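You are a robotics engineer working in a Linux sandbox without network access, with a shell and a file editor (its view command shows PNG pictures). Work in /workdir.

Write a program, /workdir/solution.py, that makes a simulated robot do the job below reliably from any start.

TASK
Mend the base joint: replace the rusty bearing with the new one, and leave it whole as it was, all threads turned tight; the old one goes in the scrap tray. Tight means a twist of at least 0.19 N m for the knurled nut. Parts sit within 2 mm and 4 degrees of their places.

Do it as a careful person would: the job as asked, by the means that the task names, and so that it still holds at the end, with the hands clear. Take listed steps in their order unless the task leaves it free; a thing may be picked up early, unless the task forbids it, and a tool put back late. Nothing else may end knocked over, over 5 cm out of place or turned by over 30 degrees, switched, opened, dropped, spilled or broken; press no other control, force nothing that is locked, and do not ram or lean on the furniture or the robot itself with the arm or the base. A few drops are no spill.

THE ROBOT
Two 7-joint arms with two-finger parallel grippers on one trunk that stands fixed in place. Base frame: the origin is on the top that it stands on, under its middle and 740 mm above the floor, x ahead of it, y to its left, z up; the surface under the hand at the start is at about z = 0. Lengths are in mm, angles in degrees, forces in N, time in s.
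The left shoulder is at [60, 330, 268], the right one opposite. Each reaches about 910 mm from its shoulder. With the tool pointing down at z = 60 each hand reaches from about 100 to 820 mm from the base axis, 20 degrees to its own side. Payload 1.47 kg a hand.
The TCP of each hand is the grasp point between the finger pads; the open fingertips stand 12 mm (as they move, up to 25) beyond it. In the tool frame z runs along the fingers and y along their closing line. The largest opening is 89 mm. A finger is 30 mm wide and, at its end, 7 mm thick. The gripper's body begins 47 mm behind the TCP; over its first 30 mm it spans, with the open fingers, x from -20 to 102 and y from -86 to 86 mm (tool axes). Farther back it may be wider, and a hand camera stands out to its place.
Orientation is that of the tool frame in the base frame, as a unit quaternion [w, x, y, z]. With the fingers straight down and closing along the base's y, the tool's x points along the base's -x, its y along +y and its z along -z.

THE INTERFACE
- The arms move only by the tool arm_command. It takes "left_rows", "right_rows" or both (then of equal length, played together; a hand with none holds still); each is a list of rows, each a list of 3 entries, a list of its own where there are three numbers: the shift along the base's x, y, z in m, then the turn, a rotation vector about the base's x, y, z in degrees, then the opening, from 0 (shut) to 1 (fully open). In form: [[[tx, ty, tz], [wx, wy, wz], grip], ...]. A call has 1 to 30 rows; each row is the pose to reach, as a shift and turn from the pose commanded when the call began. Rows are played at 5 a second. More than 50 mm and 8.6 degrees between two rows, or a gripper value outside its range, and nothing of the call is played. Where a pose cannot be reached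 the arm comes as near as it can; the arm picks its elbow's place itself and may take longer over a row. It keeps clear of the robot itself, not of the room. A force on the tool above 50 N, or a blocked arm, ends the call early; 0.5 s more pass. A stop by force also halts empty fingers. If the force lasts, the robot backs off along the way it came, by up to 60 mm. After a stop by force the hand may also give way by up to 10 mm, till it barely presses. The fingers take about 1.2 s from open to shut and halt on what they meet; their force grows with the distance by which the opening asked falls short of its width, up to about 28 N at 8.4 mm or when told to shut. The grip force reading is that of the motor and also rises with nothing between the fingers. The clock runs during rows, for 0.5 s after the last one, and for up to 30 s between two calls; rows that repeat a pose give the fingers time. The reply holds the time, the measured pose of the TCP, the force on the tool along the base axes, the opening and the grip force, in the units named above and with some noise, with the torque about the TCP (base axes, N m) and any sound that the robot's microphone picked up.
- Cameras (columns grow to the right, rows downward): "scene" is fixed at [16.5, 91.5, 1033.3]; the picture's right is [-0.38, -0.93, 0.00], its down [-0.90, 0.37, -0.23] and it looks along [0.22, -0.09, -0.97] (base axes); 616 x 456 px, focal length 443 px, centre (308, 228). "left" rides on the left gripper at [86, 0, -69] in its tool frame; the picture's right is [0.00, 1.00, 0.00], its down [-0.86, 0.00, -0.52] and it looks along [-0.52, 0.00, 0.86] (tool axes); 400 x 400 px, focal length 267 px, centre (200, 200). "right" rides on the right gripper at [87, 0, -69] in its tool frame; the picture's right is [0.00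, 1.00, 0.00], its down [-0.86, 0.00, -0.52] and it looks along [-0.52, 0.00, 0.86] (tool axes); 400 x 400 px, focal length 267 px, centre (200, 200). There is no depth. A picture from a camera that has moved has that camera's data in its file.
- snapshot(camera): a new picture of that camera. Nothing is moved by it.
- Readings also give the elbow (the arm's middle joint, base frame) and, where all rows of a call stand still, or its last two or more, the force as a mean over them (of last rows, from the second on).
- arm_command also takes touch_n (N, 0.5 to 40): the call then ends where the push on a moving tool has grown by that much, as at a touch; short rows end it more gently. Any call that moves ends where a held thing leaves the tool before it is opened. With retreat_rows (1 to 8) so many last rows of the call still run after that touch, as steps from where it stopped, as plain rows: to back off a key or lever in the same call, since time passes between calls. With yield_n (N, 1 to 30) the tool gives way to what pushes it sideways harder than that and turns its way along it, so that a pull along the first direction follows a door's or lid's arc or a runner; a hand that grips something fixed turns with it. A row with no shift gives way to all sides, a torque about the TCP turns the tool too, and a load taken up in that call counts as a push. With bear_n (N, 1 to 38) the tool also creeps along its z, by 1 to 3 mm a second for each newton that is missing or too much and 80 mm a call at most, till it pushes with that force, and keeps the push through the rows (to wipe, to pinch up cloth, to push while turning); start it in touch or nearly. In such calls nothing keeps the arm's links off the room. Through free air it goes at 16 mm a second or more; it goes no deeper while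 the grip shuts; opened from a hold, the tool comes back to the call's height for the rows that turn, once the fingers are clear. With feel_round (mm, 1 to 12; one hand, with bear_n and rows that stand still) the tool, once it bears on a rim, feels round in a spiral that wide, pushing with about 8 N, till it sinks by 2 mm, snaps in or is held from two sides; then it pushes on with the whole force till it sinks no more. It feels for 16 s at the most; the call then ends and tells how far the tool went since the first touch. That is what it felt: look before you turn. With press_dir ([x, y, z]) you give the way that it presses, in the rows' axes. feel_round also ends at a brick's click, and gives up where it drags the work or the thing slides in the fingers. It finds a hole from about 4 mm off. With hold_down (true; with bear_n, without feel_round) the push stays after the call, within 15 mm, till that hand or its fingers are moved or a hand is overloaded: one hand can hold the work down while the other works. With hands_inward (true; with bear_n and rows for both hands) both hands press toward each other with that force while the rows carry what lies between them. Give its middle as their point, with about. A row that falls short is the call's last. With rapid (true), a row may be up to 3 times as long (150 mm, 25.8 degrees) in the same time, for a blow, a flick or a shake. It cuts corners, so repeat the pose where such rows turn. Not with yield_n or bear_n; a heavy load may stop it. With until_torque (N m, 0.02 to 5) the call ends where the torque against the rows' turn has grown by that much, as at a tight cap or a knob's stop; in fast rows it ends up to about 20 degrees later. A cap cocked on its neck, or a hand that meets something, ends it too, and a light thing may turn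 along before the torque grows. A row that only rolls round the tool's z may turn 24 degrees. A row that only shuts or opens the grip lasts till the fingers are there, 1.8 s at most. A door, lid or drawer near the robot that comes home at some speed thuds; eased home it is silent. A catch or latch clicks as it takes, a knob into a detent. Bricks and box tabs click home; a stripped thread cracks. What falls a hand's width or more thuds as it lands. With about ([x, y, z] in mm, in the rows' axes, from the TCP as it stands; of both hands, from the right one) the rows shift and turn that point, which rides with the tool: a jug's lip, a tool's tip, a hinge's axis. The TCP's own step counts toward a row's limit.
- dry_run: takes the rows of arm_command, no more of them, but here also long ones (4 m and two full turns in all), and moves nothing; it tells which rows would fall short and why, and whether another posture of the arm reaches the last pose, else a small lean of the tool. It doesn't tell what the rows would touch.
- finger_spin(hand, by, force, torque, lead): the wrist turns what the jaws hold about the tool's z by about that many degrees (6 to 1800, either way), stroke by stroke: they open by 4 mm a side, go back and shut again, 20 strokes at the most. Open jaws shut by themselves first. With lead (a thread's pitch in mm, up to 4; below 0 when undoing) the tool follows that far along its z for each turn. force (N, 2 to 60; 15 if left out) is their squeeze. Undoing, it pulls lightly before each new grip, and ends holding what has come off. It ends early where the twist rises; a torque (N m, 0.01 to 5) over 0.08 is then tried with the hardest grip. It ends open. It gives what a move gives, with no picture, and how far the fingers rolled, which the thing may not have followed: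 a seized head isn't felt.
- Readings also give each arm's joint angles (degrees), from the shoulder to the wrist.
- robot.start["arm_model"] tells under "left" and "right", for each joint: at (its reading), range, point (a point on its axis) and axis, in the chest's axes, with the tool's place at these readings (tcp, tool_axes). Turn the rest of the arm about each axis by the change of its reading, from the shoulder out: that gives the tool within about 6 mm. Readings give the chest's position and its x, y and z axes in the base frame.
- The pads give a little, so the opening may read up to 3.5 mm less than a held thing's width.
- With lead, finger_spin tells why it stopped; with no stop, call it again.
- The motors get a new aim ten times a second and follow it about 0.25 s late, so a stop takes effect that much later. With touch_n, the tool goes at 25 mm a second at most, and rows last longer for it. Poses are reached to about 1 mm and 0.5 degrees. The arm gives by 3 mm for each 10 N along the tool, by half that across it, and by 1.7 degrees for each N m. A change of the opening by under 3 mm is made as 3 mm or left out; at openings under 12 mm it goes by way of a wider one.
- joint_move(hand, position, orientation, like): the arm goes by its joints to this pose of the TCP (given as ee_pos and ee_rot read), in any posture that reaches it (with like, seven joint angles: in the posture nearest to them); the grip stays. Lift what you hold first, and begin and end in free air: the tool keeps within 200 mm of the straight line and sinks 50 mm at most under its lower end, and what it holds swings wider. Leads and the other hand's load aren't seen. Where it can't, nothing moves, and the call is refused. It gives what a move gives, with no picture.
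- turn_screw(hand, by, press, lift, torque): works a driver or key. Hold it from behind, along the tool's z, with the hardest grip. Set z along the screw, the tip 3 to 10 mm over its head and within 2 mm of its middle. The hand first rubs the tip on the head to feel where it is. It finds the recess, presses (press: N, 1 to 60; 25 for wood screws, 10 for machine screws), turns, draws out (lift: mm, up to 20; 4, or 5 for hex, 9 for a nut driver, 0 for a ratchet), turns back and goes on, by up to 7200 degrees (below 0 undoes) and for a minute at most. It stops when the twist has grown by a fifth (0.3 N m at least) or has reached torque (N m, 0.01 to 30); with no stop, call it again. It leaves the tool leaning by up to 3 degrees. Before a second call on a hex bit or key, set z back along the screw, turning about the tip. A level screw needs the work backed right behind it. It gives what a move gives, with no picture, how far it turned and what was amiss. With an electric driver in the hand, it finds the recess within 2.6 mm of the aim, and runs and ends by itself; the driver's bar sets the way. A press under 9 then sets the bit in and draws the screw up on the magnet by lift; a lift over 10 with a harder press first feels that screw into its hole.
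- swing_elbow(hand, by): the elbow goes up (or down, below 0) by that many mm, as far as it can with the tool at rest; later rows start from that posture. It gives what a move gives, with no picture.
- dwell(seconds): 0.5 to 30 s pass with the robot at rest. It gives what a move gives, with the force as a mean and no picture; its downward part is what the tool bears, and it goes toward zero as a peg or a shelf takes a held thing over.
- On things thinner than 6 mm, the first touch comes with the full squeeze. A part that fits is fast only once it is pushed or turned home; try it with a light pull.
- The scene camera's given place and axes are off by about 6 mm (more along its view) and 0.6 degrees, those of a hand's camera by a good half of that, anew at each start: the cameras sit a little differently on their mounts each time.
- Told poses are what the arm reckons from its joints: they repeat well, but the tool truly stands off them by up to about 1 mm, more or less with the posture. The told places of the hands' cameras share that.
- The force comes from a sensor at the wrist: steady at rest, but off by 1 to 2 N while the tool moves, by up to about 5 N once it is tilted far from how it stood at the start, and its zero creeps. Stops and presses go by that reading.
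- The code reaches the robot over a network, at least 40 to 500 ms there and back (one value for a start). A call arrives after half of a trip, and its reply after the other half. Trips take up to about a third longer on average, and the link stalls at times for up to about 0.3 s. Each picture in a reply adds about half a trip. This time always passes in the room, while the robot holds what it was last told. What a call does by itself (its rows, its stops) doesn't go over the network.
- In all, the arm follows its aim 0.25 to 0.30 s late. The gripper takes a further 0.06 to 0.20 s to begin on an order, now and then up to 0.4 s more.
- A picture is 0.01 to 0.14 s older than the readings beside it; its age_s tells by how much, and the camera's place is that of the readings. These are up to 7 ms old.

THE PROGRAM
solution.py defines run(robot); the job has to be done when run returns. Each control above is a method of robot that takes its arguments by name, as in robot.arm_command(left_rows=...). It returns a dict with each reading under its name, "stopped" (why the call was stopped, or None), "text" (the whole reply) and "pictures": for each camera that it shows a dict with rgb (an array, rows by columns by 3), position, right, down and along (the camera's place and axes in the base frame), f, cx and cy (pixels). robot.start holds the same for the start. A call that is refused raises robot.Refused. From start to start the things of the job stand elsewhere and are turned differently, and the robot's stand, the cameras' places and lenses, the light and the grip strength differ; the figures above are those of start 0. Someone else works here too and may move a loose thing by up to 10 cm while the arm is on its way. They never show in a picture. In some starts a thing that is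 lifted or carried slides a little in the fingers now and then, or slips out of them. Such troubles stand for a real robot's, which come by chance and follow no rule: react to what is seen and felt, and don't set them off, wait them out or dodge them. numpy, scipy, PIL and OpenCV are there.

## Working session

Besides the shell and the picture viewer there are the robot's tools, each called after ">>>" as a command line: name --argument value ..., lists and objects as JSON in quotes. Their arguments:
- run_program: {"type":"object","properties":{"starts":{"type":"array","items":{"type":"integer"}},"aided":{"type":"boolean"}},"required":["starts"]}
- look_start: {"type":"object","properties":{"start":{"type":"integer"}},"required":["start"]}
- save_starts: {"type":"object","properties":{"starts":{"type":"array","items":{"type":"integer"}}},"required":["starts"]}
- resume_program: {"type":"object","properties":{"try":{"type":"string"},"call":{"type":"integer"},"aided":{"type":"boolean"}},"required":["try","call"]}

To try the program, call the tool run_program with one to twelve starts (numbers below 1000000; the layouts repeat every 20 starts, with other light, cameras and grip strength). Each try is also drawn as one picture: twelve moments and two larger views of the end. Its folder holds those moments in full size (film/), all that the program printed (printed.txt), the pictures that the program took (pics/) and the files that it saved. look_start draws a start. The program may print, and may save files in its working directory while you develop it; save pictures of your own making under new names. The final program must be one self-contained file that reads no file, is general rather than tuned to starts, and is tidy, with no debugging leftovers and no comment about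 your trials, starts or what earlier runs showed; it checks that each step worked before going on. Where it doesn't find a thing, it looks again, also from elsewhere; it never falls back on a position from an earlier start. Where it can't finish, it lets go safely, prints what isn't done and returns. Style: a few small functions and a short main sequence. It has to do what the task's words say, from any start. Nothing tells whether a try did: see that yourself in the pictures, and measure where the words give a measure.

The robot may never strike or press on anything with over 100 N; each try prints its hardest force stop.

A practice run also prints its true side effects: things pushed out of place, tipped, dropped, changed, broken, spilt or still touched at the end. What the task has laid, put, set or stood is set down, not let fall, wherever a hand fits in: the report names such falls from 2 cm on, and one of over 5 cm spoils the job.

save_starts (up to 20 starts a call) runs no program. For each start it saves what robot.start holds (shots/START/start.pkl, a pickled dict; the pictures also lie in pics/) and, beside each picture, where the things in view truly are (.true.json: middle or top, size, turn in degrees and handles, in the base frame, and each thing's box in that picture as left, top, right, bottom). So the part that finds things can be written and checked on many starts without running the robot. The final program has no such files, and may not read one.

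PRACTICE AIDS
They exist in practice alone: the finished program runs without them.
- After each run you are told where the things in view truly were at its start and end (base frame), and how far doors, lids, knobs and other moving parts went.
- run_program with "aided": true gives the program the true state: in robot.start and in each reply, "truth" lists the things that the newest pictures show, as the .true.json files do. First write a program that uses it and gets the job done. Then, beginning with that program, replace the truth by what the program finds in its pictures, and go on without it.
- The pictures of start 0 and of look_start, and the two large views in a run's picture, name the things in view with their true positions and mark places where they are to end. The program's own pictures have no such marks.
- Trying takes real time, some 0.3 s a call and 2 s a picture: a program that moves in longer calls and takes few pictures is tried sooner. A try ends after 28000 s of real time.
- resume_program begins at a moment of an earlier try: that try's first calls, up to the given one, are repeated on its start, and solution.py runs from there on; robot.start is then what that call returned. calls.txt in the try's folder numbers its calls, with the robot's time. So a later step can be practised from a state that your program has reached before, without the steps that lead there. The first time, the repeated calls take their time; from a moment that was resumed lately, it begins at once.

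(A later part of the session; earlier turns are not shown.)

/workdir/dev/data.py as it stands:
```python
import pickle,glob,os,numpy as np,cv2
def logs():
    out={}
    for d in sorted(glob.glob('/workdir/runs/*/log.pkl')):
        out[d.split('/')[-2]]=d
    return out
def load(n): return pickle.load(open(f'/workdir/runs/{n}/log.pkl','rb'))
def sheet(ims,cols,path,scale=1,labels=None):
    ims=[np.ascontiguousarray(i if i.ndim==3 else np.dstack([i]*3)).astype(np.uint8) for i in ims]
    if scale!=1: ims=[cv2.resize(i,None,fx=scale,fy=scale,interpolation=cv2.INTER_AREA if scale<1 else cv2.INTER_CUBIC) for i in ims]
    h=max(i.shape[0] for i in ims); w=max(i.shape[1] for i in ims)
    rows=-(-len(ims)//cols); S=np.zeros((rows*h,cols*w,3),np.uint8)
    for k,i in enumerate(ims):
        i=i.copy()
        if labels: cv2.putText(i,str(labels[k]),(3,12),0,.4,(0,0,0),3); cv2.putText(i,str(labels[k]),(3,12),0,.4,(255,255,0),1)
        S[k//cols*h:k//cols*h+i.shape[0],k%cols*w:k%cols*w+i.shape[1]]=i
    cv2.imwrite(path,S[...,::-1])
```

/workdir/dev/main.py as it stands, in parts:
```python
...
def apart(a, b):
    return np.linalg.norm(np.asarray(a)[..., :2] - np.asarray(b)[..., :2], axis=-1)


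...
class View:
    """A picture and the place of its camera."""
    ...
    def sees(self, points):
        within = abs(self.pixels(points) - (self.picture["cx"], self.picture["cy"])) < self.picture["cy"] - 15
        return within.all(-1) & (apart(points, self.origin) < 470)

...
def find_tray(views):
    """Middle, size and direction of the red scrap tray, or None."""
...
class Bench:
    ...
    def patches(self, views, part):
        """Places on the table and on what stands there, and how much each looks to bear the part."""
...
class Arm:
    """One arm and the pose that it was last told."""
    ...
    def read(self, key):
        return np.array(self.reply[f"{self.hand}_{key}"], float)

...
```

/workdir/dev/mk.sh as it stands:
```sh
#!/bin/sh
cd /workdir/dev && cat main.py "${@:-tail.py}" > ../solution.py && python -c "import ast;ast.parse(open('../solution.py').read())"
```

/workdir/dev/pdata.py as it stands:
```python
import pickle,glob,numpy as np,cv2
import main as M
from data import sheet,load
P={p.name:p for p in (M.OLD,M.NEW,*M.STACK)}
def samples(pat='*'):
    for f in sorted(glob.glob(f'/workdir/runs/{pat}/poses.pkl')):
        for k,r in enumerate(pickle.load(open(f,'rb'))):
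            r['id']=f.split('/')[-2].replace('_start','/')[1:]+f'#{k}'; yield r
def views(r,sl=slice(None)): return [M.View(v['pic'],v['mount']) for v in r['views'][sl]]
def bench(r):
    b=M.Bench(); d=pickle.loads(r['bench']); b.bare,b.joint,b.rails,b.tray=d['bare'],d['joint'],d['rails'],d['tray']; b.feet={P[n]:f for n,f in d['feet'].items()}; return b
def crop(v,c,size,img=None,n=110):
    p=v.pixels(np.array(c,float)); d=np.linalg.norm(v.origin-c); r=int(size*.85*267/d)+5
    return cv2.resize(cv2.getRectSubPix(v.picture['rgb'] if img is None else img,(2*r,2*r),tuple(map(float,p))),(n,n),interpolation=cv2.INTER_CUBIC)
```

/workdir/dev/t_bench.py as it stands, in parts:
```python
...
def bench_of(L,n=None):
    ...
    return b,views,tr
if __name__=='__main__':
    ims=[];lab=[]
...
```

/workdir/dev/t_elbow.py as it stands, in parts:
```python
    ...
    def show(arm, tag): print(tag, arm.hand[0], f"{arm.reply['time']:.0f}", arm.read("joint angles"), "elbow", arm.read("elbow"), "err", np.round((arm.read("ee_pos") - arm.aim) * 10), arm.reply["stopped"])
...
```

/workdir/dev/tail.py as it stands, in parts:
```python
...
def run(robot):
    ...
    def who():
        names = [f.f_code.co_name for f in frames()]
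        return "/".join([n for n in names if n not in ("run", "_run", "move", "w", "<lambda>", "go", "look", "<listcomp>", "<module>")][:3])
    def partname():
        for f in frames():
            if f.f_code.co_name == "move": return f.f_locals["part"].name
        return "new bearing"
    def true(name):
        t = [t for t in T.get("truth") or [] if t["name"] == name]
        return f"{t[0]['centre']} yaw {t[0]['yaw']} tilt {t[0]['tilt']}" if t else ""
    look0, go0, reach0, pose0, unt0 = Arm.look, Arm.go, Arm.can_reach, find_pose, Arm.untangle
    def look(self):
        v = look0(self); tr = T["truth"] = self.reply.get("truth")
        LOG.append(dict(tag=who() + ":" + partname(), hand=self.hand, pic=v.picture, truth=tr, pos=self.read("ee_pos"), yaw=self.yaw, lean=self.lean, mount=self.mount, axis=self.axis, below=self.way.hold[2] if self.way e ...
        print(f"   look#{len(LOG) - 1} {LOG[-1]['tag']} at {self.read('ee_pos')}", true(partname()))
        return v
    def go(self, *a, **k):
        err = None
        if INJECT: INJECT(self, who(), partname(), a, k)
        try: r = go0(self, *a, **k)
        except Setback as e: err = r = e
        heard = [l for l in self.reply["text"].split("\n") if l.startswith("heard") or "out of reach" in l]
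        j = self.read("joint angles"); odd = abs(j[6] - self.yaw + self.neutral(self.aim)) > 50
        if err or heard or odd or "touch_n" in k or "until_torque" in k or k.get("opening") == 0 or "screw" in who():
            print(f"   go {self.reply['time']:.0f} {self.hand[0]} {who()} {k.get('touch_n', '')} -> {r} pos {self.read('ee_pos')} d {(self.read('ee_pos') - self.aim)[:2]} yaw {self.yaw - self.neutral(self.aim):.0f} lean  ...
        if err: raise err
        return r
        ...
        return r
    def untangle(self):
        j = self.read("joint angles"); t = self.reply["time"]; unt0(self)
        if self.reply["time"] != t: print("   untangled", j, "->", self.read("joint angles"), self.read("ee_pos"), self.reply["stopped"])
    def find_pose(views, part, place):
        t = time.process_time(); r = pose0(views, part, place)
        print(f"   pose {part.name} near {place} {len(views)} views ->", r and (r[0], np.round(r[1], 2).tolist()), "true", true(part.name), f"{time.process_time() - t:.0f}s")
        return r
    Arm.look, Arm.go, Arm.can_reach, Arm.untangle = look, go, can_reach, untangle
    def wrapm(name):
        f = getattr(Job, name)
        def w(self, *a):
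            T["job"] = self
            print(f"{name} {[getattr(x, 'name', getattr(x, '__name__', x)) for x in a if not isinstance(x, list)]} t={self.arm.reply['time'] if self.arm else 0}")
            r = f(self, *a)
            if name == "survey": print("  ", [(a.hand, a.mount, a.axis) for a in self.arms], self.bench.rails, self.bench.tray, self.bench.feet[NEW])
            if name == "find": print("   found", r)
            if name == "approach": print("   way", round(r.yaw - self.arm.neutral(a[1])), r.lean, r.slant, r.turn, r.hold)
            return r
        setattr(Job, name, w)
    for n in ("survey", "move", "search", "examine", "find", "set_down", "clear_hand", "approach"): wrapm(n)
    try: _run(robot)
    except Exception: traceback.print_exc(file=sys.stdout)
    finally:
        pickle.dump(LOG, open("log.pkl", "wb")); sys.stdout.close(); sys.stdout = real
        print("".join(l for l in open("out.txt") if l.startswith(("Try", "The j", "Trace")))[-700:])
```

```bash
cd /workdir/dev; cat > t_cand.py <<'EOF'
from pdata import *
from main import *
import time,sys
from multiprocessing import Pool
np.set_printoptions(precision=2,suppress=True)
def one(r):
    part=P[r['part']]; t=r['truth']; c=np.array(t['centre']); b=bench(r)
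    places,sc=b.patches(views(r,slice(0,4)),part); sc[apart(places,b.joint)<9]=0
    out=[];first=None
    for k in range(3):
        p=places[sc.argmax()]; ok=apart(p,c)<part.radius+15
        out.append(f"{'*' if ok else ''}{sc.max():.2f}"+('' if ok else f"@{p[0]:.0f},{p[1]:.0f},{p[2]:.0f}"))
        sc[apart(places,p)<2*part.radius+15]=0
    V=[v for v in views(r,slice(4,None)) if v.sees(c)]
    places,s=b.patches(V,part); s*=apart(places,c)<40
    w=(s>.8*s.max())&(places[:,2]==places[s.argmax(),2]); m=places[w].mean(0)
    return f"{r['id']:9s} {part.name[:6]} {t['tilt']:3d} z{c[2]:.0f} close {s.max():.2f} err {np.round(m[:2]-c[:2])} z{m[2]:.0f} | {' '.join(out)}"
if __name__=='__main__':
    with Pool(2) as p:
        for l in p.imap(one,[r for r in samples(sys.argv[1] if len(sys.argv)>1 else '*') if len(sys.argv)<3 or sys.argv[2] in r['part']]): print(l)
EOF
python t_cand.py; python - <<'EOF'
from t_bench import *
np.set_printoptions(precision=0,suppress=True)
for n in logs():
    if n<'023': continue
    L=load(n)
    if len(L)<20: continue
    b,views,tr=bench_of(L,20); print(n,b.tray,m.find_tray(views[:12]),m.find_tray(views[12:]), tr.get('scrap tray',{}).get('centre'),tr.get('scrap tray',{}).get('size'))
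EOF
```

```text
21/11#0   dust c  90 z9 close 0.63 err [2. 0.] z0 | *0.67 0.06@180,-240,4 0.05@260,-150,4
21/15#0   dust c  90 z9 close 0.64 err [ 2. -0.] z0 | *0.65 0.06@295,25,4 0.05@205,-5,4
21/15#1   dust c 180 z8 close 0.67 err [ 1. -0.] z0 | *0.69 0.06@230,-75,4 0.06@205,-5,4
21/15#2   dust c  90 z10 close 0.65 err [2. 1.] z0 | *0.66 0.07@300,30,4 0.04@230,-75,4
21/15#3   dust c 180 z8 close 0.69 err [1. 0.] z0 | *0.70 0.05@260,15,4 0.04@290,35,4
21/15#4   dust c  90 z9 close 0.68 err [ 1. -2.] z0 | *0.68 0.06@230,-75,4 0.06@295,25,4
21/15#5   dust c   0 z8 close 0.70 err [0. 0.] z0 | *0.73 0.07@205,0,4 0.05@290,30,4
21/15#6   dust c  90 z10 close 0.39 err [-2.  4.] z0 | *0.43 0.10@295,30,4 0.05@215,10,22
21/15#7   knurle  90 z18 close 0.20 err [-1. -2.] z0 | *0.23 0.12@390,180,110 0.11@565,115,0
21/3#0    dust c  90 z10 close 0.69 err [ 2. -0.] z0 | *0.70 0.09@345,-190,0 0.08@430,-190,0
21/3#1    dust c 180 z8 close 0.63 err [0. 0.] z0 | *0.67 0.06@345,-180,0 0.06@420,-185,0
21/3#2    dust c  90 z10 close 0.68 err [-1.  0.] z0 | *0.71 0.11@345,-195,0 0.09@435,-195,0
21/3#3    dust c   0 z8 close 0.72 err [0. 0.] z0 | *0.75 0.02@360,-35,10 0.00@305,35,10
21/3#4    dust c 180 z8 close 0.68 err [ 0. -0.] z0 | *0.70 0.09@345,-190,0 0.09@430,-190,0
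21/3#5    turnta  11 z17 close 0.28 err [1. 2.] z0 | *0.30 0.16@340,215,0 0.11@-10,-140,0
21/3#6    turnta   0 z8 close 0.71 err [1. 0.] z0 | *0.76 0.18@130,-75,0 0.16@380,580,0
21/3#7    toothe  13 z21 close 0.26 err [2. 2.] z0 | *0.27 0.01@320,-165,0 0.00@345,5,31
21/3#8    toothe   0 z12 close 0.62 err [ 1. -1.] z0 | *0.65 0.01@355,5,66 0.00@300,-270,0
21/3#9    brass   90 z15 close 0.42 err [-0. -0.] z0 | *0.45 0.00@-100,-340,0 0.00@-100,-340,0
21/3#10   brass    0 z5 close 0.34 err [2. 0.] z0 | *0.43 0.00@-100,-340,0 0.00@-100,-340,0
21/3#11   brass   24 z10 close 0.14 err [-0.  1.] z4 | *0.16 0.00@-100,-340,0 0.00@-100,-340,0
21/3#12   brass    0 z5 close 0.46 err [ 1. -1.] z0 | *0.38 0.03@605,450,0 0.00@-100,-340,0
21/3#13   rusty   90 z24 close 0.28 err [ 2. -1.] z0 | *0.28 0.02@190,-20,22 0.02@245,-55,0
21/3#14   new be  90 z24 close 0.34 err [3. 0.] z0 | *0.30 0.23@325,305,16 0.20@360,40,31
21/3#15   new be   0 z7 close 0.50 err [-1. -0.] z0 | *0.53 0.23@325,305,16 0.19@360,130,10
21/3#16   new be  14 z12 close 0.15 err [-7.  2.] z0 | 0.33@260,5,0 0.23@350,30,31 0.22@320,300,16
21/3#17   new be   0 z7 close 0.53 err [1. 1.] z0 | *0.53 0.21@255,0,0 0.20@360,20,31
21/5#0    dust c  90 z10 close 0.60 err [-0.  2.] z0 | *0.64 0.08@400,20,110 0.04@420,-105,4
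21/5#1    dust c 180 z8 close 0.72 err [1. 0.] z0 | *0.70 0.06@355,-110,4 0.05@350,-205,4
21/5#2    dust c  90 z9 close 0.66 err [-0.  4.] z0 | *0.65 0.05@430,-115,4 0.05@355,-110,4
21/5#3    dust c   0 z8 close 0.69 err [-1.  2.] z0 | *0.72 0.07@380,-5,110 0.03@350,-100,22
21/5#4    dust c   0 z8 close 0.20 err [-4.  3.] z0 | *0.21 0.06@425,-110,4 0.05@355,-105,4
21/5#5    dust c   0 z8 close 0.68 err [0. 4.] z0 | *0.73 0.07@335,-200,0 0.07@350,-110,4
21/5#6    knurle  90 z18 close 0.19 err [-1.  4.] z0 | *0.19 0.13@340,15,110 0.10@400,-60,10
21/5#7    toothe  13 z21 close 0.26 err [4. 2.] z0 | *0.27 0.00@360,65,31 0.00@-100,-285,0
21/5#8    toothe   0 z12 close 0.69 err [0. 2.] z0 | *0.71 0.00@350,40,76 0.00@370,-140,4
21/5#9    brass   90 z15 close 0.42 err [1. 2.] z0 | *0.41 0.00@-100,-285,0 0.00@-100,-285,0
21/5#10   brass   15 z8 close 0.17 err [4. 2.] z0 | *0.16 0.03@615,450,0 0.02@720,450,0
21/5#11   brass    0 z5 close 0.45 err [-1.  1.] z0 | *0.48 0.02@610,460,0 0.00@630,420,0
21/5#12   brass   23 z10 close 0.10 err [-6.  2.] z0 | *0.11 0.00@-100,-285,0 0.00@-100,-285,0
21/5#13   brass    0 z5 close 0.43 err [-2.  2.] z0 | *0.39 0.01@610,450,0 0.00@615,595,0
21/5#14   rusty   90 z24 close 0.39 err [-1.  3.] z0 | *0.38 0.04@435,605,0 0.02@245,-10,0
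21/5#15   rusty    0 z7 close 0.59 err [1. 3.] z0 | *0.65 0.02@240,-25,0 0.02@390,-75,10
21/5#16   rusty   14 z12 close 0.17 err [-5.  1.] z0 | *0.19 0.02@210,-50,0 0.02@355,-150,4
21/5#17   rusty    0 z7 close 0.62 err [-1.  2.] z0 | *0.67 0.03@535,605,0 0.03@380,605,0
21/5#18   new be  90 z24 close 0.15 err [8. 7.] z0 | 0.17@355,40,31 0.14@360,115,10 *0.14
21/5#19   new be   0 z7 close 0.55 err [1. 3.] z0 | *0.55 0.43@295,-165,0 0.19@350,35,31
21/5#20   new be  14 z13 close 0.14 err [10.  4.] z10 | 0.47@290,-170,0 0.19@355,20,31 0.15@380,250,15
21/5#21   new be  11 z11 close 0.15 err [6. 3.] z0 | 0.18@365,40,31 0.16@355,120,10 *0.16
023_start0 (array([ 409., -164.]), array([100., 134.]), 5.19442892074585) (array([ 409., -164.]), array([100., 134.]), 5.710592269897461) (array([ 410., -163.]), array([ 97., 131.]), 3.5763344764709473) [407.0, -160.0, 11.0] [110.0, 90.0, 22.0]
023_start1 (array([135., -46.]), array([138., 105.]), 48.01278305053711) (array([138., -45.]), array([131., 103.]), 45.0) (array([128., -45.]), array([131.,  95.]), 45.0) [134.0, -47.0, 11.0] [110.0, 90.0, 22.0]
023_start14 (array([ 525., -229.]), array([132., 107.]), 79.3803482055664) (array([ 525., -228.]), array([125., 107.]), 79.3803482055664) (array([ 526., -229.]), array([133., 101.]), 79.99201965332031) [521.0, -224.0, 11.0] [110.0, 90.0, 22.0]
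023_start4 (array([ 273., -212.]), array([ 98., 137.]), 23.96249008178711) (array([ 273., -212.]), array([ 98., 137.]), 23.96249008178711) (array([ 274., -213.]), array([ 94., 134.]), 26.56505012512207) [273.0, -209.0, 11.0] [110.0, 90.0, 22.0]
023_start5 (array([ 390., -164.]), array([132., 102.]), 84.2894058227539) (array([ 390., -166.]), array([129., 101.]), 84.2894058227539) (array([ 389., -163.]), array([130.,  99.]), 84.80557250976562) [388.0, -162.0, 11.0] [110.0, 90.0, 22.0]
023_start7 (array([ 277., -273.]), array([134.,  97.]), 64.98310852050781) (array([ 277., -273.]), array([133.,  97.]), 65.224853515625) (array([ 276., -271.]), array([133.,  95.]), 64.98310852050781) [277.0, -267.0, 11.0] [110.0, 90.0, 22.0]
```

```bash
cd /workdir/dev; python - <<'EOF'
s=open('tail.py').read()
s=s.replace("odd = abs(j[6] - self.yaw","odd = abs(self.side * j[6] - self.yaw")
s=s.replace("def find_pose(views, part, place):\n        t = time.process_time(); r = pose0(views, part, place)","def find_pose(views, part, place, *a):\n        t = time.process_time(); r = pose0(views, part, place, *a)")
s=s.replace('"_run", "move"','"_run", "_run_code", "_run_module_as_main", "move"')
s=s.replace("def w(self, *a):","def w(self, *a, **k):").replace("r = f(self, *a)\n","r = f(self, *a, **k)\n")
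s=s.replace("getattr(x, '__name__', x))","getattr(x, '__name__', '' if callable(x) else x))")
s=s.replace('"examine", "find"','"inspect", "find"')
s=s.replace("Arm.can_reach, find_pose, Arm.untangle","Arm.can_reach, find_pose, Arm.swing")
s=s.replace('''    def untangle(self):
        j = self.read("joint angles"); t = self.reply["time"]; unt0(self)
        if self.reply["time"] != t: print("   untangled", j,''','''    def untangle(self, xy, z):
        j = self.read("joint angles"); t = self.reply["time"]; unt0(self, xy, z)
        print("   swung", self.hand, who(), xy, self.reply["text"][:60].replace("\\n", " "), j,''')
s=s.replace("Arm.can_reach, Arm.untangle = look","Arm.can_reach, Arm.swing = look")
s=s.replace('''print("".join(l for l in open("out.txt") if l.startswith(("Try", "The j", "Trace")))[-700:])''','''print("".join(l[:110].strip() + "\\n" for l in open("out.txt") if l.startswith(("Try", "The j", "Trace")))[-600:])''')
open('tail.py','w').write(s)
EOF
./mk.sh; cat > show.sh <<'EOF'
#!/bin/sh
# show.sh run pattern before after
f=/workdir/runs/$1/out.txt; n=$(grep -n "$2" $f | sed -n "${5:-1}p" | cut -d: -f1)
sed -n "$((n-$3 > 0 ? n-$3 : 1)),$((n+$4))p" $f | grep -v "look#.*look_round\|screw" | cut -c1-${W:-200}
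EOF
chmod +x show.sh
```

```text
(no output)
```

>>> run_program --starts '[14,1,3,6,8,10]' --aided true

```text
start 14: the program ran to its end; ended at 639 s after 366 calls; force stops 0; side effects: none; picture: runs/025_start14/film.png
truly, at the start (base frame, mm): new bearing middle [226.0, 190.0, 7.0], turned 23.0 degrees; toothed pulley middle [360.0, 30.0, 88.0], turned -90.0 degrees; turntable plate middle [360.0, 30.0, 103.0], turned -90.0 degrees; knurled nut middle [360.0, 30.0, 117.0], turned -90.0 degrees; dust cap middle [360.0, 30.0, 132.0], turned -90.0 degrees; joint scrap top [521.0, -224.0, 4.0], turned -102.0 degrees; base joint leaflet middle [573.0, 89.0, 133.0], turned -79.0 degrees; scrap tray middle [521.0, -224.0, 11.0], turned -102.0 degrees
truly, at the end (base frame, mm): toothed pulley middle [360.0, 30.0, 88.0], turned -89.0 degrees; turntable plate middle [360.0, 30.0, 103.0], turned -90.0 degrees; knurled nut middle [360.0, 30.0, 117.0], turned -38.0 degrees; dust cap middle [360.0, 30.0, 132.0], turned -42.0 degrees; rusty bearing middle [519.0, -227.0, 11.0], turned -78.0 degrees; joint scrap top [521.0, -224.0, 4.0], turned -102.0 degrees
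The joint is mended.

start 1: the program ran to its end; ended at 795 s after 522 calls; force stops 0; side effects: none; picture: runs/025_start1/film.png
truly, at the start (base frame, mm): new bearing middle [589.0, 353.0, 7.0], turned -49.0 degrees; turntable plate middle [347.0, 120.0, 103.0], turned -135.0 degrees; knurled nut middle [347.0, 120.0, 117.0], turned -135.0 degrees; dust cap middle [347.0, 120.0, 132.0], turned -135.0 degrees; joint scrap top [134.0, -47.0, 4.0], turned -134.0 degrees; base joint leaflet middle [566.0, 0.0, 133.0], turned -146.0 degrees
truly, at the end (base frame, mm): turntable plate middle [347.0, 120.0, 103.0], turned -135.0 degrees; knurled nut middle [347.0, 120.0, 117.0], turned 66.0 degrees; dust cap middle [347.0, 120.0, 132.0], turned -165.0 degrees; rusty bearing middle [134.0, -44.0, 11.0], turned -154.0 degrees; joint scrap top [134.0, -47.0, 4.0], turned -134.0 degrees
Trying again: the left arm did not get there (stopped in row 2 (left hand): the held thing left the tool; the
Trying again: the fingers missed the brass spacer.
Trying again: the left arm did not get there (stopped in row 1 (left hand): the held thing left the tool; the
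The joint is mended.

start 3: the program ran to its end; ended at 644 s after 383 calls; force stops 0; side effects: none; picture: runs/025_start3/film.png
truly, at the start (base frame, mm): new bearing middle [365.0, 213.0, 7.0], turned -77.0 degrees; toothed pulley middle [360.0, 30.0, 88.0], turned -90.0 degrees; turntable plate middle [360.0, 30.0, 103.0], turned -90.0 degrees; knurled nut middle [360.0, 30.0, 117.0], turned -90.0 degrees; dust cap middle [360.0, 30.0, 132.0], turned -90.0 degrees; joint scrap top [388.0, -241.0, 4.0], turned -90.0 degrees; base joint leaflet middle [606.0, 135.0, 133.0], turned -95.0 degrees; scrap tray middle [388.0, -241.0, 11.0], turned -90.0 degrees
truly, at the end (base frame, mm): toothed pulley middle [360.0, 30.0, 88.0], turned -89.0 degrees; turntable plate middle [360.0, 30.0, 103.0], turned -89.0 degrees; knurled nut middle [360.0, 30.0, 117.0], turned -38.0 degrees; dust cap middle [360.0, 30.0, 132.0], turned -1.0 degrees; rusty bearing middle [386.0, -245.0, 11.0], turned -75.0 degrees; joint scrap top [388.0, -241.0, 4.0], turned -90.0 degrees
The joint is mended.

start 6: the program ran to its end; ended at 763 s after 417 calls; force stops 0; side effects: none; picture: runs/025_start6/film.png
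truly, at the start (base frame, mm): new bearing middle [192.0, 204.0, 7.0], turned -90.0 degrees; turntable plate middle [260.0, 30.0, 103.0], turned -90.0 degrees; knurled nut middle [260.0, 30.0, 117.0], turned -90.0 degrees; dust cap middle [260.0, 30.0, 132.0], turned -90.0 degrees; joint scrap top [322.0, -220.0, 4.0], turned -96.0 degrees; scrap tray middle [322.0, -220.0, 11.0], turned -96.0 degrees; base joint leaflet middle [551.0, 106.0, 133.0], turned -88.0 degrees
truly, at the end (base frame, mm): toothed pulley middle [260.0, 30.0, 88.0], turned -89.0 degrees; turntable plate middle [260.0, 30.0, 103.0], turned -89.0 degrees; knurled nut middle [260.0, 30.0, 117.0], turned -157.0 degrees; dust cap middle [260.0, 30.0, 132.0], turned -60.0 degrees; rusty bearing middle [320.0, -221.0, 11.0], turned -67.0 degrees; joint scrap top [323.0, -220.0, 4.0], turned -96.0 degrees
Trying again: the turntable plate has been moved.
The joint is mended.

start 8: the program ran to its end; ended at 1625 s after 1155 calls; force stops 0; side effects: none; picture: runs/025_start8/film.png
truly, at the start (base frame, mm): new bearing middle [408.0, 21.0, 7.0], turned 37.0 degrees; toothed pulley middle [347.0, 120.0, 88.0], turned -135.0 degrees; turntable plate middle [347.0, 120.0, 103.0], turned -135.0 degrees; knurled nut middle [347.0, 120.0, 117.0], turned -135.0 degrees; dust cap middle [347.0, 120.0, 132.0], turned -135.0 degrees; rusty bearing middle [347.0, 120.0, 59.0], turned -135.0 degrees; joint scrap top [194.0, -28.0, 4.0], turned -160.0 degrees; base joint leaflet middle [604.0, -1.0, 133.0], turned -139.0 degrees; scrap tray middle [194.0, -28.0, 11.0], turned -160.0 degrees
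truly, at the end (base frame, mm): 
e.
Trying again: the nut is not on the spindle.
Trying again: the nut is not on the spindle.
Trying again: the nut is not on the spindle.
Trying again: the nut is not on the spindle.
Trying again: the nut does not run down its thread.
Trying again: the knurled nut does not go on to the spindle.
Trying again: the knurled nut has shifted in the fingers.
Trying again: the knurled nut has shifted in the fingers.
Trying again: the knurled nut has shifted in the fingers.
Trying again: the knurled nut has shifted in the fingers.
The joint is not mended: the knurled nut could not be put in its place.

start 10: the program ran to its end; ended at 667 s after 389 calls; force stops 0; side effects: none; picture: runs/025_start10/film.png
truly, at the start (base frame, mm): toothed pulley middle [160.0, 30.0, 88.0], turned -90.0 degrees; turntable plate middle [160.0, 30.0, 103.0], turned -90.0 degrees; knurled nut middle [160.0, 30.0, 117.0], turned -90.0 degrees; dust cap middle [160.0, 30.0, 132.0], turned -90.0 degrees; joint scrap top [277.0, -244.0, 4.0], turned -88.0 degrees; base joint leaflet middle [459.0, -26.0, 133.0], turned -92.0 degrees; scrap tray middle [277.0, -244.0, 11.0], turned -88.0 degrees
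truly, at the end (base frame, mm): toothed pulley middle [160.0, 30.0, 88.0], turned -90.0 degrees; turntable plate middle [160.0, 30.0, 103.0], turned -89.0 degrees; knurled nut middle [160.0, 30.0, 117.0], turned -8.0 degrees; dust cap middle [160.0, 30.0, 132.0], turned -94.0 degrees; rusty bearing middle [272.0, -245.0, 11.0], turned -128.0 degrees; joint scrap top [277.0, -244.0, 4.0], turned -88.0 degrees
Trying again: the fingers missed the dust cap.
The joint is mended.
```

```bash
cd /workdir/dev; f=../runs/025_start8/out.txt; grep -n "^Trying\|^move" $f | cut -c1-120; n=$(grep -n "^move \['knurled nut.*fit" $f | cut -d: -f1); sed -n "$n,$((n+75))p" $f | grep -v "look#.*look_round" | cut -c1-190
```

```text
36:move ['dust cap', array([345.8, 121.2]), 'park'] t=73.6
49:move ['knurled nut', array([345.8, 121.2]), 'park'] t=106.8
118:Trying again: the left arm did not get there (stopped in row 5 (left hand): the held thing left the tool; the comman
175:Trying again: the knurled nut does not stand upright where it was set down.
200:Trying again: the left arm did not get there (stopped in row 2 (left hand): the held thing left the tool; the comman
225:Trying again: the left arm did not get there (stopped in row 4 (left hand): the held thing left the tool; the comman
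252:move ['turntable plate', array([345.8, 121.2]), 'park'] t=490.7
264:move ['toothed pulley', array([345.8, 121.2]), 'park'] t=510.1
276:move ['brass spacer', array([345.8, 121.2]), 'park'] t=531.1
288:move ['rusty bearing', array([191.5, -32.2]), 'scrap'] t=553.2
296:Trying again: the left arm did not get there (stopped in row 7 (left hand): the held thing left the tool; the comman
325:move ['new bearing', array([345.8, 121.2]), 'fit'] t=632.3
335:Trying again: the left arm did not get there (stopped in row 2 (left hand): the arm was blocked (arm near the robot'
376:move ['brass spacer', array([345.8, 121.2]), 'fit'] t=737.3
390:move ['toothed pulley', array([345.8, 121.2]), 'fit'] t=761.8
404:move ['turntable plate', array([345.8, 121.2]), 'fit'] t=786.2
418:move ['knurled nut', array([345.8, 121.2]), 'fit'] t=810.7
435:Trying again: the nut is not on the spindle.
481:Trying again: the nut is not on the spindle.
513:Trying again: the nut is not on the spindle.
549:Trying again: the nut is not on the spindle.
577:Trying again: the nut is not on the spindle.
606:Trying again: the nut is not on the spindle.
696:Trying again: the nut does not run down its thread.
741:Trying again: the knurled nut does not go on to the spindle.
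758:Trying again: the knurled nut has shifted in the fingers.
775:Trying again: the knurled nut has shifted in the fingers.
792:Trying again: the knurled nut has shifted in the fingers.
809:Trying again: the knurled nut has shifted in the fingers.
move ['knurled nut', array([345.8, 121.2]), 'fit'] t=810.7
clear_hand [] t=810.7
find ['knurled nut'] t=810.7
   found (array([466.6, 245.9,   0. ]), array([0., 0., 1.]))
approach ['knurled nut', array([466.6, 245.9,   0. ])] t=810.7
   way 0 0 0 0 [ 0.   0.  25.8]
   go 817 l pick_up 6 -> True pos [466.1 245.5  80.9] d [-0.5 -0.4] yaw 0 lean 0 F [ 0.3 -0.2 -0.1] T 0.01 open 53.6  
   look#120 pick_up:knurled nut at [466.1 245.5  80.9] [466.0, 245.0, 6.0] yaw 124.0 tilt 180
   go 821 l pick_up 5 -> True pos [467.3 245.3  25.4] d [ 0.5 -0.3] yaw 0 lean 0 F [ 0.1 -0.2 -0.3] T 0.02 open 53.6  
   go 822 l grip/pick_up  -> True pos [467.4 245.4  25.6] d [ 0.6 -0.2] yaw 0 lean 0 F [0.3 0.  0. ] T 0.01 open 34.7  
   go 824 l lift/pick_up 15 -> True pos [466.5 245.4  45.8] d [-0.3 -0.2] yaw 0 lean 0 F [ 0.1  0.  -1. ] T 0.01 open 34.7  
   look#121 fit:knurled nut at [345.7 121.2 184.2] [345.0, 122.0, 165.0] yaw 90.0 tilt 180
   go 829 l thread_on/fit 7 -> False pos [346.5 120.7 155. ] d [ 0.7 -0.5] yaw -9 lean 0 F [ 0.8 -0.9 -0.5] T 0.00 open 34.7  
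   go 832 l thread_on/fit 7 -> True pos [347.2 120.4 142. ] d [ 0.7 -0.3] yaw -9 lean 0 F [-0.1 -2.6 -1.1] T 0.01 open 34.7  
   go 834 l screw_down/fit  -> True pos [346.2 121.7 141.5] d [0.4 0.5] yaw -9 lean 0 F [ 0.   0.  -0.3] T 0.00 open 48.0  
   go 836 l screw_down/fit  -> True pos [346.2 121.5 141. ] d [0.4 0.3] yaw 120 lean 0 F [ 0.  -0.3  0. ] T 0.00 open 48.0  
   go 838 l grip/screw_down/fit  -> True pos [346.5 121.1 143.7] d [ 0.7 -0.1] yaw 120 lean 0 F [-2.5  0.2  6.7] T 0.01 open 19.5  
Trying again: the nut is not on the spindle.
clear_hand [] t=837.5
find ['knurled nut'] t=839.1
search ['knurled nut', '', array([345.8, 121.2, 110.5])] t=839.1
inspect ['knurled nut', array([340., 115., 110.])] t=847.3
   pose knurled nut near [345.8 121.2 115.5] 4 views -> (array([344.4, 120.6, 108.4]), [0.0, 0.0, 1.0]) true [346.0, 120.0, 116.0] yaw 90.0 tilt 180 3s
   found (array([344.4, 120.6, 108.4]), array([0., 0., 1.]))
   go 866 l take_off 6 -> True pos [344.3 120.7 133.5] d [-0.1  0.1] yaw -9 lean 0 F [ 0.1 -0.4 -0.5] T 0.02 open 51.5  
   go 868 l grip/take_off  -> True pos [345.3 121.1 134.7] d [0.9 0.5] yaw -9 lean 0 F [ 3.7  1.  -0.2] T 0.02 open 34.7  
   go 869 l release/unscrew/take_off  -> True pos [344.  120.1 133.7] d [-0.4 -0.5] yaw -9 lean 0 F [ 0.4 -0.1 -0.4] T 0.02 open 48.0  
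   go 870 l unscrew/take_off  -> True pos [343.6 120.6 134.3] d [-0.8  0. ] yaw -120 lean 0 F [ 0.  -0.4 -0.4] T 0.01 open 48.0  
   go 872 l grip/unscrew/take_off  -> True pos [344.7 120.5 135. ] d [ 0.3 -0.1] yaw -120 lean 0 F [ 1.9 -2.   0.4] T -0.01 open 35.6  
   go 875 l unscrew/take_off  -> True pos [346.2 121.8 136.4] d [1.8 1.2] yaw 120 lean 0 F [5.4 3.  0.1] T 0.01 open 35.6  
   go 876 l unscrew/take_off 7 -> True pos [346.1 122.4 140.8] d [1.7 1.8] yaw 120 lean 0 F [ 7.2  2.4 -3.9] T 0.02 open 35.6  
   go 879 l lift/take_off 15 -> True pos [343.7 120.9 184.6] d [-0.7  0.3] yaw 120 lean 0 F [ 0.1 -0.4 -1. ] T 0.01 open 35.6  
   look#130 fit:knurled nut at [345.5 121.1 184.8] [344.0, 122.0, 166.0] yaw -159.0 tilt 180
   go 885 l thread_on/fit 7 -> False pos [345.4 121.4 154.1] d [-0.4  0.2] yaw -9 lean 0 F [-0.5  0.1  0.5] T 0.01 open 35.6  
   go 888 l thread_on/fit 7 -> False pos [346.  121.1 154.1] d [ 0.6 -0.3] yaw -9 lean 0 F [-0.2 -0.4  0.2] T 0.01 open 35.6  
   go 890 l thread_on/fit 7 -> False pos [345.5 121.5 154. ] d [0.1 0.1] yaw -9 lean 0 F [ 0.  -0.1  0.3] T 0.00 open 35.6  
   go 893 l thread_on/fit 7 -> False pos [344.8 121.8 153.6] d [-0.6  0.4] yaw -9 lean 0 F [-0.3  0.2  0.3] T 0.01 open 35.6  
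   go 896 l thread_on/fit 7 -> False pos [345.4 121.1 153.8] d [-0.7 -0.3] yaw -9 lean 0 F [-0.5  0.5  0.4] T 0.00 open 35.6  
   go 899 l thread_on/fit 7 -> False pos [345.4 122.4 153.8] d [-0.4  0.4] yaw -9 lean 0 F [-0.3 -0.2  0.4] T 0.01 open 35.6  
   go 901 l thread_on/fit 7 -> False pos [344.5 121.9 153.7] d [-0.5 -0.1] yaw -9 lean 0 F [0.1 0.5 0.3] T 0.02 open 35.6  
   go 904 l thread_on/fit 7 -> False pos [344.2 121.1 153.5] d [-0.5 -0.3] yaw -9 lean 0 F [-0.3  0.1  0.3] T 0.01 open 35.6  
   go 907 l thread_on/fit 7 -> False pos [345.5 120.9 153.6] d [0.5 0.1] yaw -9 lean 0 F [-0.1 -0.1  0.2] T 0.01 open 35.6  
   go 910 l thread_on/fit 7 -> False pos [346.  121.  153.2] d [0.2 0.2] yaw -9 lean 0 F [-0.6 -0.8  0.1] T 0.00 open 35.6  
   go 912 l thread_on/fit 7 -> False pos [346.6 121.1 153.5] d [-0.2 -0.3] yaw -9 lean 0 F [ 0.  -0.8  0.1] T 0.01 open 35.6  
   go 915 l thread_on/fit 7 -> False pos [346.4 121.9 153.4] d [ 0.  -0.5] yaw -9 lean 0 F [-0.1 -0.1  0.1] T 0.02 open 35.6  
   go 918 l thread_on/fit 7 -> False pos [345.4 122.8 153.1] d [ 0. -0.] yaw -9 lean 0 F [-0.7 -0.1  0.3] T 0.01 open 35.6  
   go 921 l thread_on/fit 7 -> False pos [344.2 122.3 153.2] d [-0.2 -0.1] yaw -9 lean 0 F [-0.2 -0.1  0.5] T 0.01 open 35.6  
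   go 923 l thread_on/fit 7 -> False pos [344.2 121.3 153.1] d [ 0.2 -0.1] yaw -9 lean 0 F [-0.2 -0.4  0.6] T 0.02 open 35.6  
   go 926 l thread_on/fit 7 -> False pos [344.5 120.6 153.1] d [0.1 0.2] yaw -9 lean 0 F [-0.2  0.2  0.7] T 0.01 open 35.6  
   go 929 l thread_on/fit 7 -> False pos [345.4 120.  152.8] d [0. 0.] yaw -9 lean 0 F [1.  0.  0.8] T 0.00 open 35.6  
   go 932 l thread_on/fit 7 -> False pos [345.7 120.  152.9] d [0.3 0. ] yaw -9 lean 0 F [0.9 0.1 0.1] T 0.02 open 35.6  
   go 934 l thread_on/fit 7 -> True pos [348.3 119.  145.2] d [ 2.4 -1.5] yaw -9 lean 0 F [ 2.5 -1.6  4.2] T 0.01 open 35.6  
   go 937 l screw_down/fit  -> True pos [346.4 121.  141.6] d [ 0.6 -0.2] yaw -9 lean 0 F [ 0.  -0.4 -0.4] T 0.01 open 48.7  
   go 939 l screw_down/fit  -> True pos [345.9 121.1 141.5] d [ 0.1 -0.1] yaw 120 lean 0 F [ 0.1  0.  -0.4] T 0.01 open 48.7  
   go 941 l grip/screw_down/fit  -> True pos [346.4 120.5 143.6] d [ 0.6 -0.7] yaw 120 lean 0 F [-1.2 -0.4  5. ] T 0.02 open 18.9  
Trying again: the nut is not on the spindle.
clear_hand [] t=940.6
find ['knurled nut'] t=942.3
search ['knurled nut', '', array([345.8, 121.2, 110.5])] t=942.3
inspect ['knurled nut', array([340., 115., 110.])] t=950.4
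```

```bash
cd /workdir/dev; ./show.sh 025_start10 "fingers missed" 8 14; echo; ./show.sh 025_start1 "fingers missed" 24 24; grep -h swung ../runs/025_start10/out.txt | cut -c1-250
```

```text
find ['dust cap'] t=581.9
   found (array([275. , 135.4,   0. ]), array([0., 0., 1.]))
approach ['dust cap', array([275. , 135.4,   0. ])] t=581.9
   way -15 0 0 0 [ 0.   0.  26.5]
   go 589 l pick_up 6 -> True pos [275.3 135.5  81.9] d [0.3 0.1] yaw -15 lean 0 F [ 0.3  0.7 -0.5] T 0.01 open 36.7  
   look#46 pick_up:dust cap at [275.3 135.5  81.9] [276.0, 135.0, 8.0] yaw -147.0 tilt 0
   go 593 l pick_up 5 -> True pos [275.2 135.3  26.1] d [0.3 0.1] yaw -15 lean 0 F [ 0.4  0.2 -0.4] T 0.01 open 36.7  
   go 595 l grip/pick_up  -> True pos [275.2 135.3  26.1] d [0.3 0.1] yaw -15 lean 0 F [ 0.1  0.4 -0.3] T 0.00 open 0.0  
Trying again: the fingers missed the dust cap.
clear_hand [] t=594.8
   swung left untangle/untangle/clear_hand [319.3  94.9] time: 600.8 left_ee_pos: [319.3, 95.0, 379.7] left_ee_rot: [ [117.8 -48.2 -88.6 159.2 -71.2  51.8  34.5] -> [ 41.5 -23.7   0.6 115.    0.1  88.
find ['dust cap'] t=600.8
search ['dust cap', '', array([274.9, 135.2,   0. ])] t=600.8
inspect ['dust cap', array([200., 190.,   0.])] t=610.7
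   pose dust cap near [202.5 192.5   0. ] 4 views -> (array([201.3, 192. ,  -0.1]), [0.0, 0.0, 1.0]) true [202.0, 191.0, 8.0] yaw -138.0 tilt 0 7s

move ['new bearing', array([346.1, 120.8]), 'fit'] t=369.9
clear_hand [] t=369.9
find ['new bearing'] t=369.9
   found (array([588.5, 353.1,   0.5]), array([0., 0., 1.]))
approach ['new bearing', array([588.5, 353.1,   0.5])] t=369.9
   way 0 0 0 0 [ 0.   0.  24.6]
   go 380 l pick_up 6 -> True pos [588.2 352.7  79.8] d [-0.3 -0.4] yaw 0 lean 0 F [-0.3 -0.2  0.4] T -0.01 open 65.2  
   look#39 pick_up:new bearing at [588.2 352.7  79.8] [589.0, 353.0, 7.0] yaw -49.0 tilt 0
   go 384 l pick_up 5 -> True pos [588.9 353.1  25.3] d [0.1 0.1] yaw 0 lean 0 F [ 0.2 -0.2  0.3] T -0.02 open 65.2  
   go 386 l grip/pick_up  -> True pos [588.9 353.   25.3] d [0.1 0. ] yaw 0 lean 0 F [ 0.1 -0.3  0.4] T -0.01 open 46.8  
   go 388 l lift/pick_up 15 -> True pos [588.9 353.3  45.5] d [0.1 0.3] yaw 0 lean 0 F [ 0.1 -0.3 -0.9] T -0.02 open 46.8  
   look#40 fit:new bearing at [345.5 121.5 185.1] [346.0, 121.0, 167.0] yaw -100.0 tilt 0
   go 397 l thread_on/fit 7 -> True pos [346.5 120.7  84.4] d [ 0.4 -0.1] yaw -9 lean 0 F [ 0.3 -0.4 -0.8] T -0.02 open 46.4  
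   look#41 check_seat/fit:new bearing at [345.9 120.4 185.2] [346.0, 120.0, 59.0] yaw -101.0 tilt 0
move ['brass spacer', array([346.1, 120.8]), 'fit'] t=400.1
clear_hand [] t=400.1
find ['brass spacer'] t=400.1
   found (array([170.8,  89.7,   0. ]), array([0., 0., 1.]))
approach ['brass spacer', array([170.8,  89.7,   0. ])] t=400.1
   way 0 0 0 0 [ 0.   0.  26.2]
   go 407 l pick_up 6 -> True pos [170.8  90.2  80.5] d [0.  0.5] yaw 0 lean 0 F [ 0.2 -0.3  0.2] T -0.02 open 46.8  
   look#42 pick_up:brass spacer at [170.8  90.2  80.5] [171.0, 90.0, 5.0] yaw -140.0 tilt 0
   go 411 l pick_up 5 -> True pos [171.2  89.   26.3] d [ 0.6 -0.3] yaw 0 lean 0 F [ 0.1 -0.2  0.3] T -0.01 open 46.8  
   go 413 l grip/pick_up  -> True pos [171.3  88.9  26.4] d [ 0.7 -0.4] yaw 0 lean 0 F [ 0.  -0.1  0.2] T -0.02 open 0.0  
Trying again: the fingers missed the brass spacer.
clear_hand [] t=412.6
find ['brass spacer'] t=413.9
search ['brass spacer', '', array([170.6,  89.3,   0. ])] t=413.9
inspect ['brass spacer', array([185.,  25.,   0.])] t=425.2
   pose brass spacer near [186.7  23.3   0. ] 4 views -> (array([185.4,  23.9,   0.3]), [0.0, 0.0, 1.0]) true [185.0, 24.0, 5.0] yaw -123.0 tilt 0 7s
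   found (array([185.4,  23.9,   0.3]), array([0., 0., 1.]))
approach ['brass spacer', array([185.4,  23.9,   0.3])] t=432.9
   way -45 -20 0 0 [12.5  0.  27.2]
   go 451 l pick_up 6 -> True pos [185.6  26.5  85.4] d [-0.7  0.4] yaw -45 lean -20 F [ 0.4 -0.4  0.7] T 0.01 open 47.2  
   look#51 pick_up:brass spacer at [185.6  26.5  85.4] [185.0, 24.0, 5.0] yaw -123.0 tilt 0
   go 455 l pick_up 5 -> True pos [185.8  26.   29.8] d [0.3 0.1] yaw -45 lean -20 F [ 0.3 -0.2  0.2] T 0.00 open 47.2  
   go 456 l grip/pick_up  -> True pos [185.7  26.1  29.9] d [0.2 0.2] yaw -45 lean -20 F [ 0.2 -0.3  0.8] T 0.02 open 28.4  
   go 458 l lift/pick_up 15 -> True pos [185.9  25.7  50.1] d [ 0.4 -0.2] yaw -45 lean -20 F [ 0.4 -0.3  0.1] T 0.01 open 28.4  
set_down ['brass spacer', array([170,  90,   0])] t=457.9
approach ['brass spacer', array([170.,  90.,   0.])] t=457.9
   way -30 -20 0 0 [12.5 -0.  27.2]
   swung right untangle/rest/switch [ 290. -330.] time: 5.0 left_ee_pos: [364.4, 144.2, 332.2] left_ee_rot: [0 [  63.5  -30.7  -25.   121.3  -12.5   87.  -137.7] -> [  1.5 -19.9  -0.8  68.3  -0.3 131.6   0.4] [ 290.4 -330.2  599.7] None
   swung left untangle/rest/switch [207.8 506.2] time: 17.6 left_ee_pos: [207.1, 506.6, 600.3] left_ee_rot: [ [  7.4 -51.7  42.6 132.7  32.1  90.1  86.1] -> [-50.9 -19.9   0.3  68.2   0.2 131.7  -0.5] [207.1 506.6 600.3] None
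   swung right untangle/rest/switch [ 290. -330.] time: 41.9 left_ee_pos: [207.9, 506.3, 600.2] left_ee_rot: [ [  53.   -14.8   20.9  140.6    6.5   53.2 -125.4] -> [  2.2 -19.9  -1.2  68.3  -0.7 131.7   0.7] [ 289.9 -330.5  600.3] None
   swung left untangle/untangle/clear_hand [307.5  82.5] time: 239.6 left_ee_pos: [307.5, 82.5, 379.5] left_ee_rot: [ [-43.4 -47.4  96.1 117.1  52.1  67.6  84.5] -> [ 43.5 -23.8   1.1 115.2   0.5  88.6  -0.5] [307.5  82.5 379.5] None
   swung left untangle/rest/switch [175.  529.2] time: 314.8 left_ee_pos: [174.3, 528.6, 599.9] left_ee_rot:  [ 14.2  -4.1  44.1 137.9   4.   44.9 116.9] -> [-57.9 -20.1  -1.3  68.5  -0.3 131.6   0.8] [174.3 528.6 599.9] None
   swung right untangle/rest/switch [ 290. -330.] time: 348.5 left_ee_pos: [174.9, 529.5, 600.0] left_ee_rot:  [ -2.4 -49.6  27.3 169.7  24.1  58.9  41.3] -> [  0.2 -19.7  -0.2  68.    0.  131.9  -0.2] [ 290.2 -330.4  600.1] None
   swung left untangle/untangle/clear_hand [319.3  94.9] time: 600.8 left_ee_pos: [319.3, 95.0, 379.7] left_ee_rot: [ [117.8 -48.2 -88.6 159.2 -71.2  51.8  34.5] -> [ 41.5 -23.7   0.6 115.    0.1  88.8  -0.1] [319.3  95.  379.7] None
   swung left untangle/rest/withdraw [138.7 546.1] time: 666.4 left_ee_pos: [138.5, 546.7, 600.2] left_ee_rot:  [ 99.3 -31.2 -26.2 150.3 -15.4  59.   84.2] -> [-71.6 -19.8   0.6  68.1   0.6 131.7  -0.7] [138.5 546.7 600.2] None
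```

```bash
cd /workdir/dev; f=../runs/025_start8/out.txt; sed -n "117,251p" $f | grep -v "look#.*look_round\|^approach\|^find\|^search\|^clear\|^inspect" | cut -c1-175 | sed 's/d \[[^]]*\] //; s/T -\?0.0[0-9] //' | grep -v "grip/pick\|release/\|over/app"
```

```text
Trying again: the left arm did not get there (stopped in row 5 (left hand): the held thing left the tool; the commanded pose is now the measured one).
   pose knurled nut near [351.7 117.2 110. ] 4 views -> None true [586.0, 129.0, 18.0] yaw 160.0 tilt 82 4s
   pose knurled nut near [381.7 211.7  10. ] 4 views -> None true [586.0, 129.0, 18.0] yaw 160.0 tilt 82 4s
   pose knurled nut near [435.  154.2  10. ] 4 views -> None true [586.0, 129.0, 18.0] yaw 160.0 tilt 82 5s
   pose knurled nut near [698.8 195.9   0. ] 4 views -> None true [586.0, 129.0, 18.0] yaw 160.0 tilt 82 9s
   pose knurled nut near [582.1 134.3   0. ] 4 views -> (array([585.1, 136.1,  15.5]), [0.05, -0.99, 0.14]) true [586.0, 129.0, 18.0] yaw 160.0 tilt 82 7s
   found (array([585.1, 136.1,  15.5]), array([ 0. , -1. ,  0.1]))
   way -67 20 -82 25 [-8.   0.  15.8]
   go 326 l pick_up 6 -> True pos [584.9 133.9  88.5] yaw -67 lean 20 F [-0.2 -0.1 -0.1] open 53.9  
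   look#53 pick_up:knurled nut at [584.9 133.9  88.5] [586.0, 129.0, 18.0] yaw 160.0 tilt 82
   go 329 l pick_up 5 -> True pos [585.3 135.4  34.2] yaw -67 lean 20 F [-1.1  1.2  1.8] open 53.9  
   go 332 l lift/pick_up 15 -> True pos [585.  134.1  53.7] yaw -67 lean 20 F [-0.5 -0.6 -1.1] open 31.9  
set_down ['knurled nut', array([465, 245,   0])] t=332.2
   way -75 45 0 0 [-8.   0.  15.8]
   go 338 l set_down/park  -> True pos [464.7 250.8  59.5] yaw -76 lean 45 F [-0.9 -0.2 -1.1] T 0.10 open 31.9 ODD [  27.2   17.7  -36.5  136.    67.9   62.4 -147.
   go 340 l set_down/park 3 -> False pos [465.1 250.7  41. ] yaw -76 lean 45 F [-0.1 -0.4 -1.2] open 31.6 ODD [  26.    21.1  -34.9  135.3   70.6   62.4 -14
   look#54 set_down/park:knurled nut at [465.3 245.  130.3] [465.0, 251.0, 6.0] yaw 95.0 tilt 0
Trying again: the knurled nut does not stand upright where it was set down.
   pose knurled nut near [464.4 251.7   0. ] 4 views -> (array([462.1, 251.6,   2.2]), [0.19, 0.04, 0.98]) true [465.0, 251.0, 6.0] yaw 95.0 tilt 0 7s
   found (array([462.1, 251.6,   2.2]), array([0.2, 0. , 1. ]))
   way 22 -11 -11 11 [ 8.5  0.  25.3]
   go 378 l pick_up 6 -> True pos [458.4 251.   83.3] yaw 22 lean -11 F [-0.6 -0.2 -0.2] open 53.3  
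   look#63 pick_up:knurled nut at [458.4 251.   83.3] [465.0, 251.0, 6.0] yaw 95.0 tilt 0
   go 382 l pick_up 5 -> True pos [459.6 251.6  28.6] yaw 22 lean -11 F [-0.4 -0.1 -0.2] open 53.3  
   go 385 l lift/pick_up 15 -> True pos [459.4 251.6  49.2] yaw 22 lean -11 F [-0.2  0.  -1. ] open 35.6  
set_down ['knurled nut', array([465, 245,   0])] t=384.7
Trying again: the left arm did not get there (stopped in row 2 (left hand): the held thing left the tool; the commanded pose is now the measured one).
   pose knurled nut near [575.  268.6   0. ] 4 views -> (array([575., 269.,   0.]), [0.0, 0.0, 1.0]) true [577.0, 268.0, 6.0] yaw 125.0 tilt 180 7s
   found (array([575., 269.,   0.]), array([0., 0., 1.]))
   way 0 0 0 0 [ 0.   0.  25.8]
   go 424 l pick_up 6 -> True pos [574.7 268.7  81.1] yaw 0 lean 0 F [ 0.2 -0.2  0. ] open 53.6  
   look#72 pick_up:knurled nut at [574.7 268.7  81.1] [577.0, 268.0, 6.0] yaw 125.0 tilt 180
   go 428 l pick_up 5 -> True pos [577.7 269.1  25.6] yaw -0 lean 0 F [-0.1 -0.1  0. ] open 53.6  
   go 431 l lift/pick_up 15 -> True pos [577.  269.3  45.8] yaw -0 lean 0 F [-0.1 -0.1 -0.8] open 35.3  
set_down ['knurled nut', array([465, 245,   0])] t=430.8
Trying again: the left arm did not get there (stopped in row 4 (left hand): the held thing left the tool; the commanded pose is now the measured one).
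   pose knurled nut near [507.5 260.    0. ] 4 views -> (array([505.8, 261.1,  -1.7]), [0.0, 0.0, 1.0]) true [507.0, 259.0, 6.0] yaw 127.0 tilt 180 9s
   found (array([505.8, 261.1,  -1.7]), array([0., 0., 1.]))
   way 0 0 0 0 [ 0.   0.  25.8]
   go 474 l pick_up 6 -> True pos [505.9 261.6  79.5] yaw 0 lean 0 F [-0.4 -0.2 -0.1] open 53.9  
   look#81 pick_up:knurled nut at [505.9 261.6  79.5] [507.0, 259.0, 6.0] yaw 127.0 tilt 180
   go 478 l pick_up 5 -> True pos [506.8 260.3  23.9] yaw 0 lean 0 F [-0.4 -0.3 -0.1] open 53.9  
   go 481 l lift/pick_up 15 -> True pos [506.7 260.2  44.3] yaw 0 lean 0 F [-0.3 -0.3 -1. ] open 34.7  
set_down ['knurled nut', array([465, 245,   0])] t=481.0
   way 0 0 0 0 [ 0.  -0.  25.8]
   go 488 l set_down/park 3 -> False pos [465.6 245.2  24.7] yaw 0 lean 0 F [-0.7  0.   0.6] open 34.7  
   look#82 set_down/park:knurled nut at [465.2 245.5 130.1] [466.0, 245.0, 6.0] yaw 124.0 tilt 180
```

```bash
cd /workdir/dev; python - <<'EOF'
from pdata import *
L=load('025_start8'); ims=[];lab=[]
for i in [59,60,61,62,63,54,68,69,70,71,72,82,77,78,79,80,81,120,121,126,127,128,129,130]:
    l=L[i]; v=M.View(l['pic'],l['mount']); t=[t for t in l['truth'] if t['name']=='knurled nut'][0]
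    ims.append(crop(v,np.array(t['centre']),32,n=200)); lab.append(f"{i} {t['tilt']}")
sheet(ims,6,'/tmp/a.png',1,lab)
EOF
```

```text
(no output)
```

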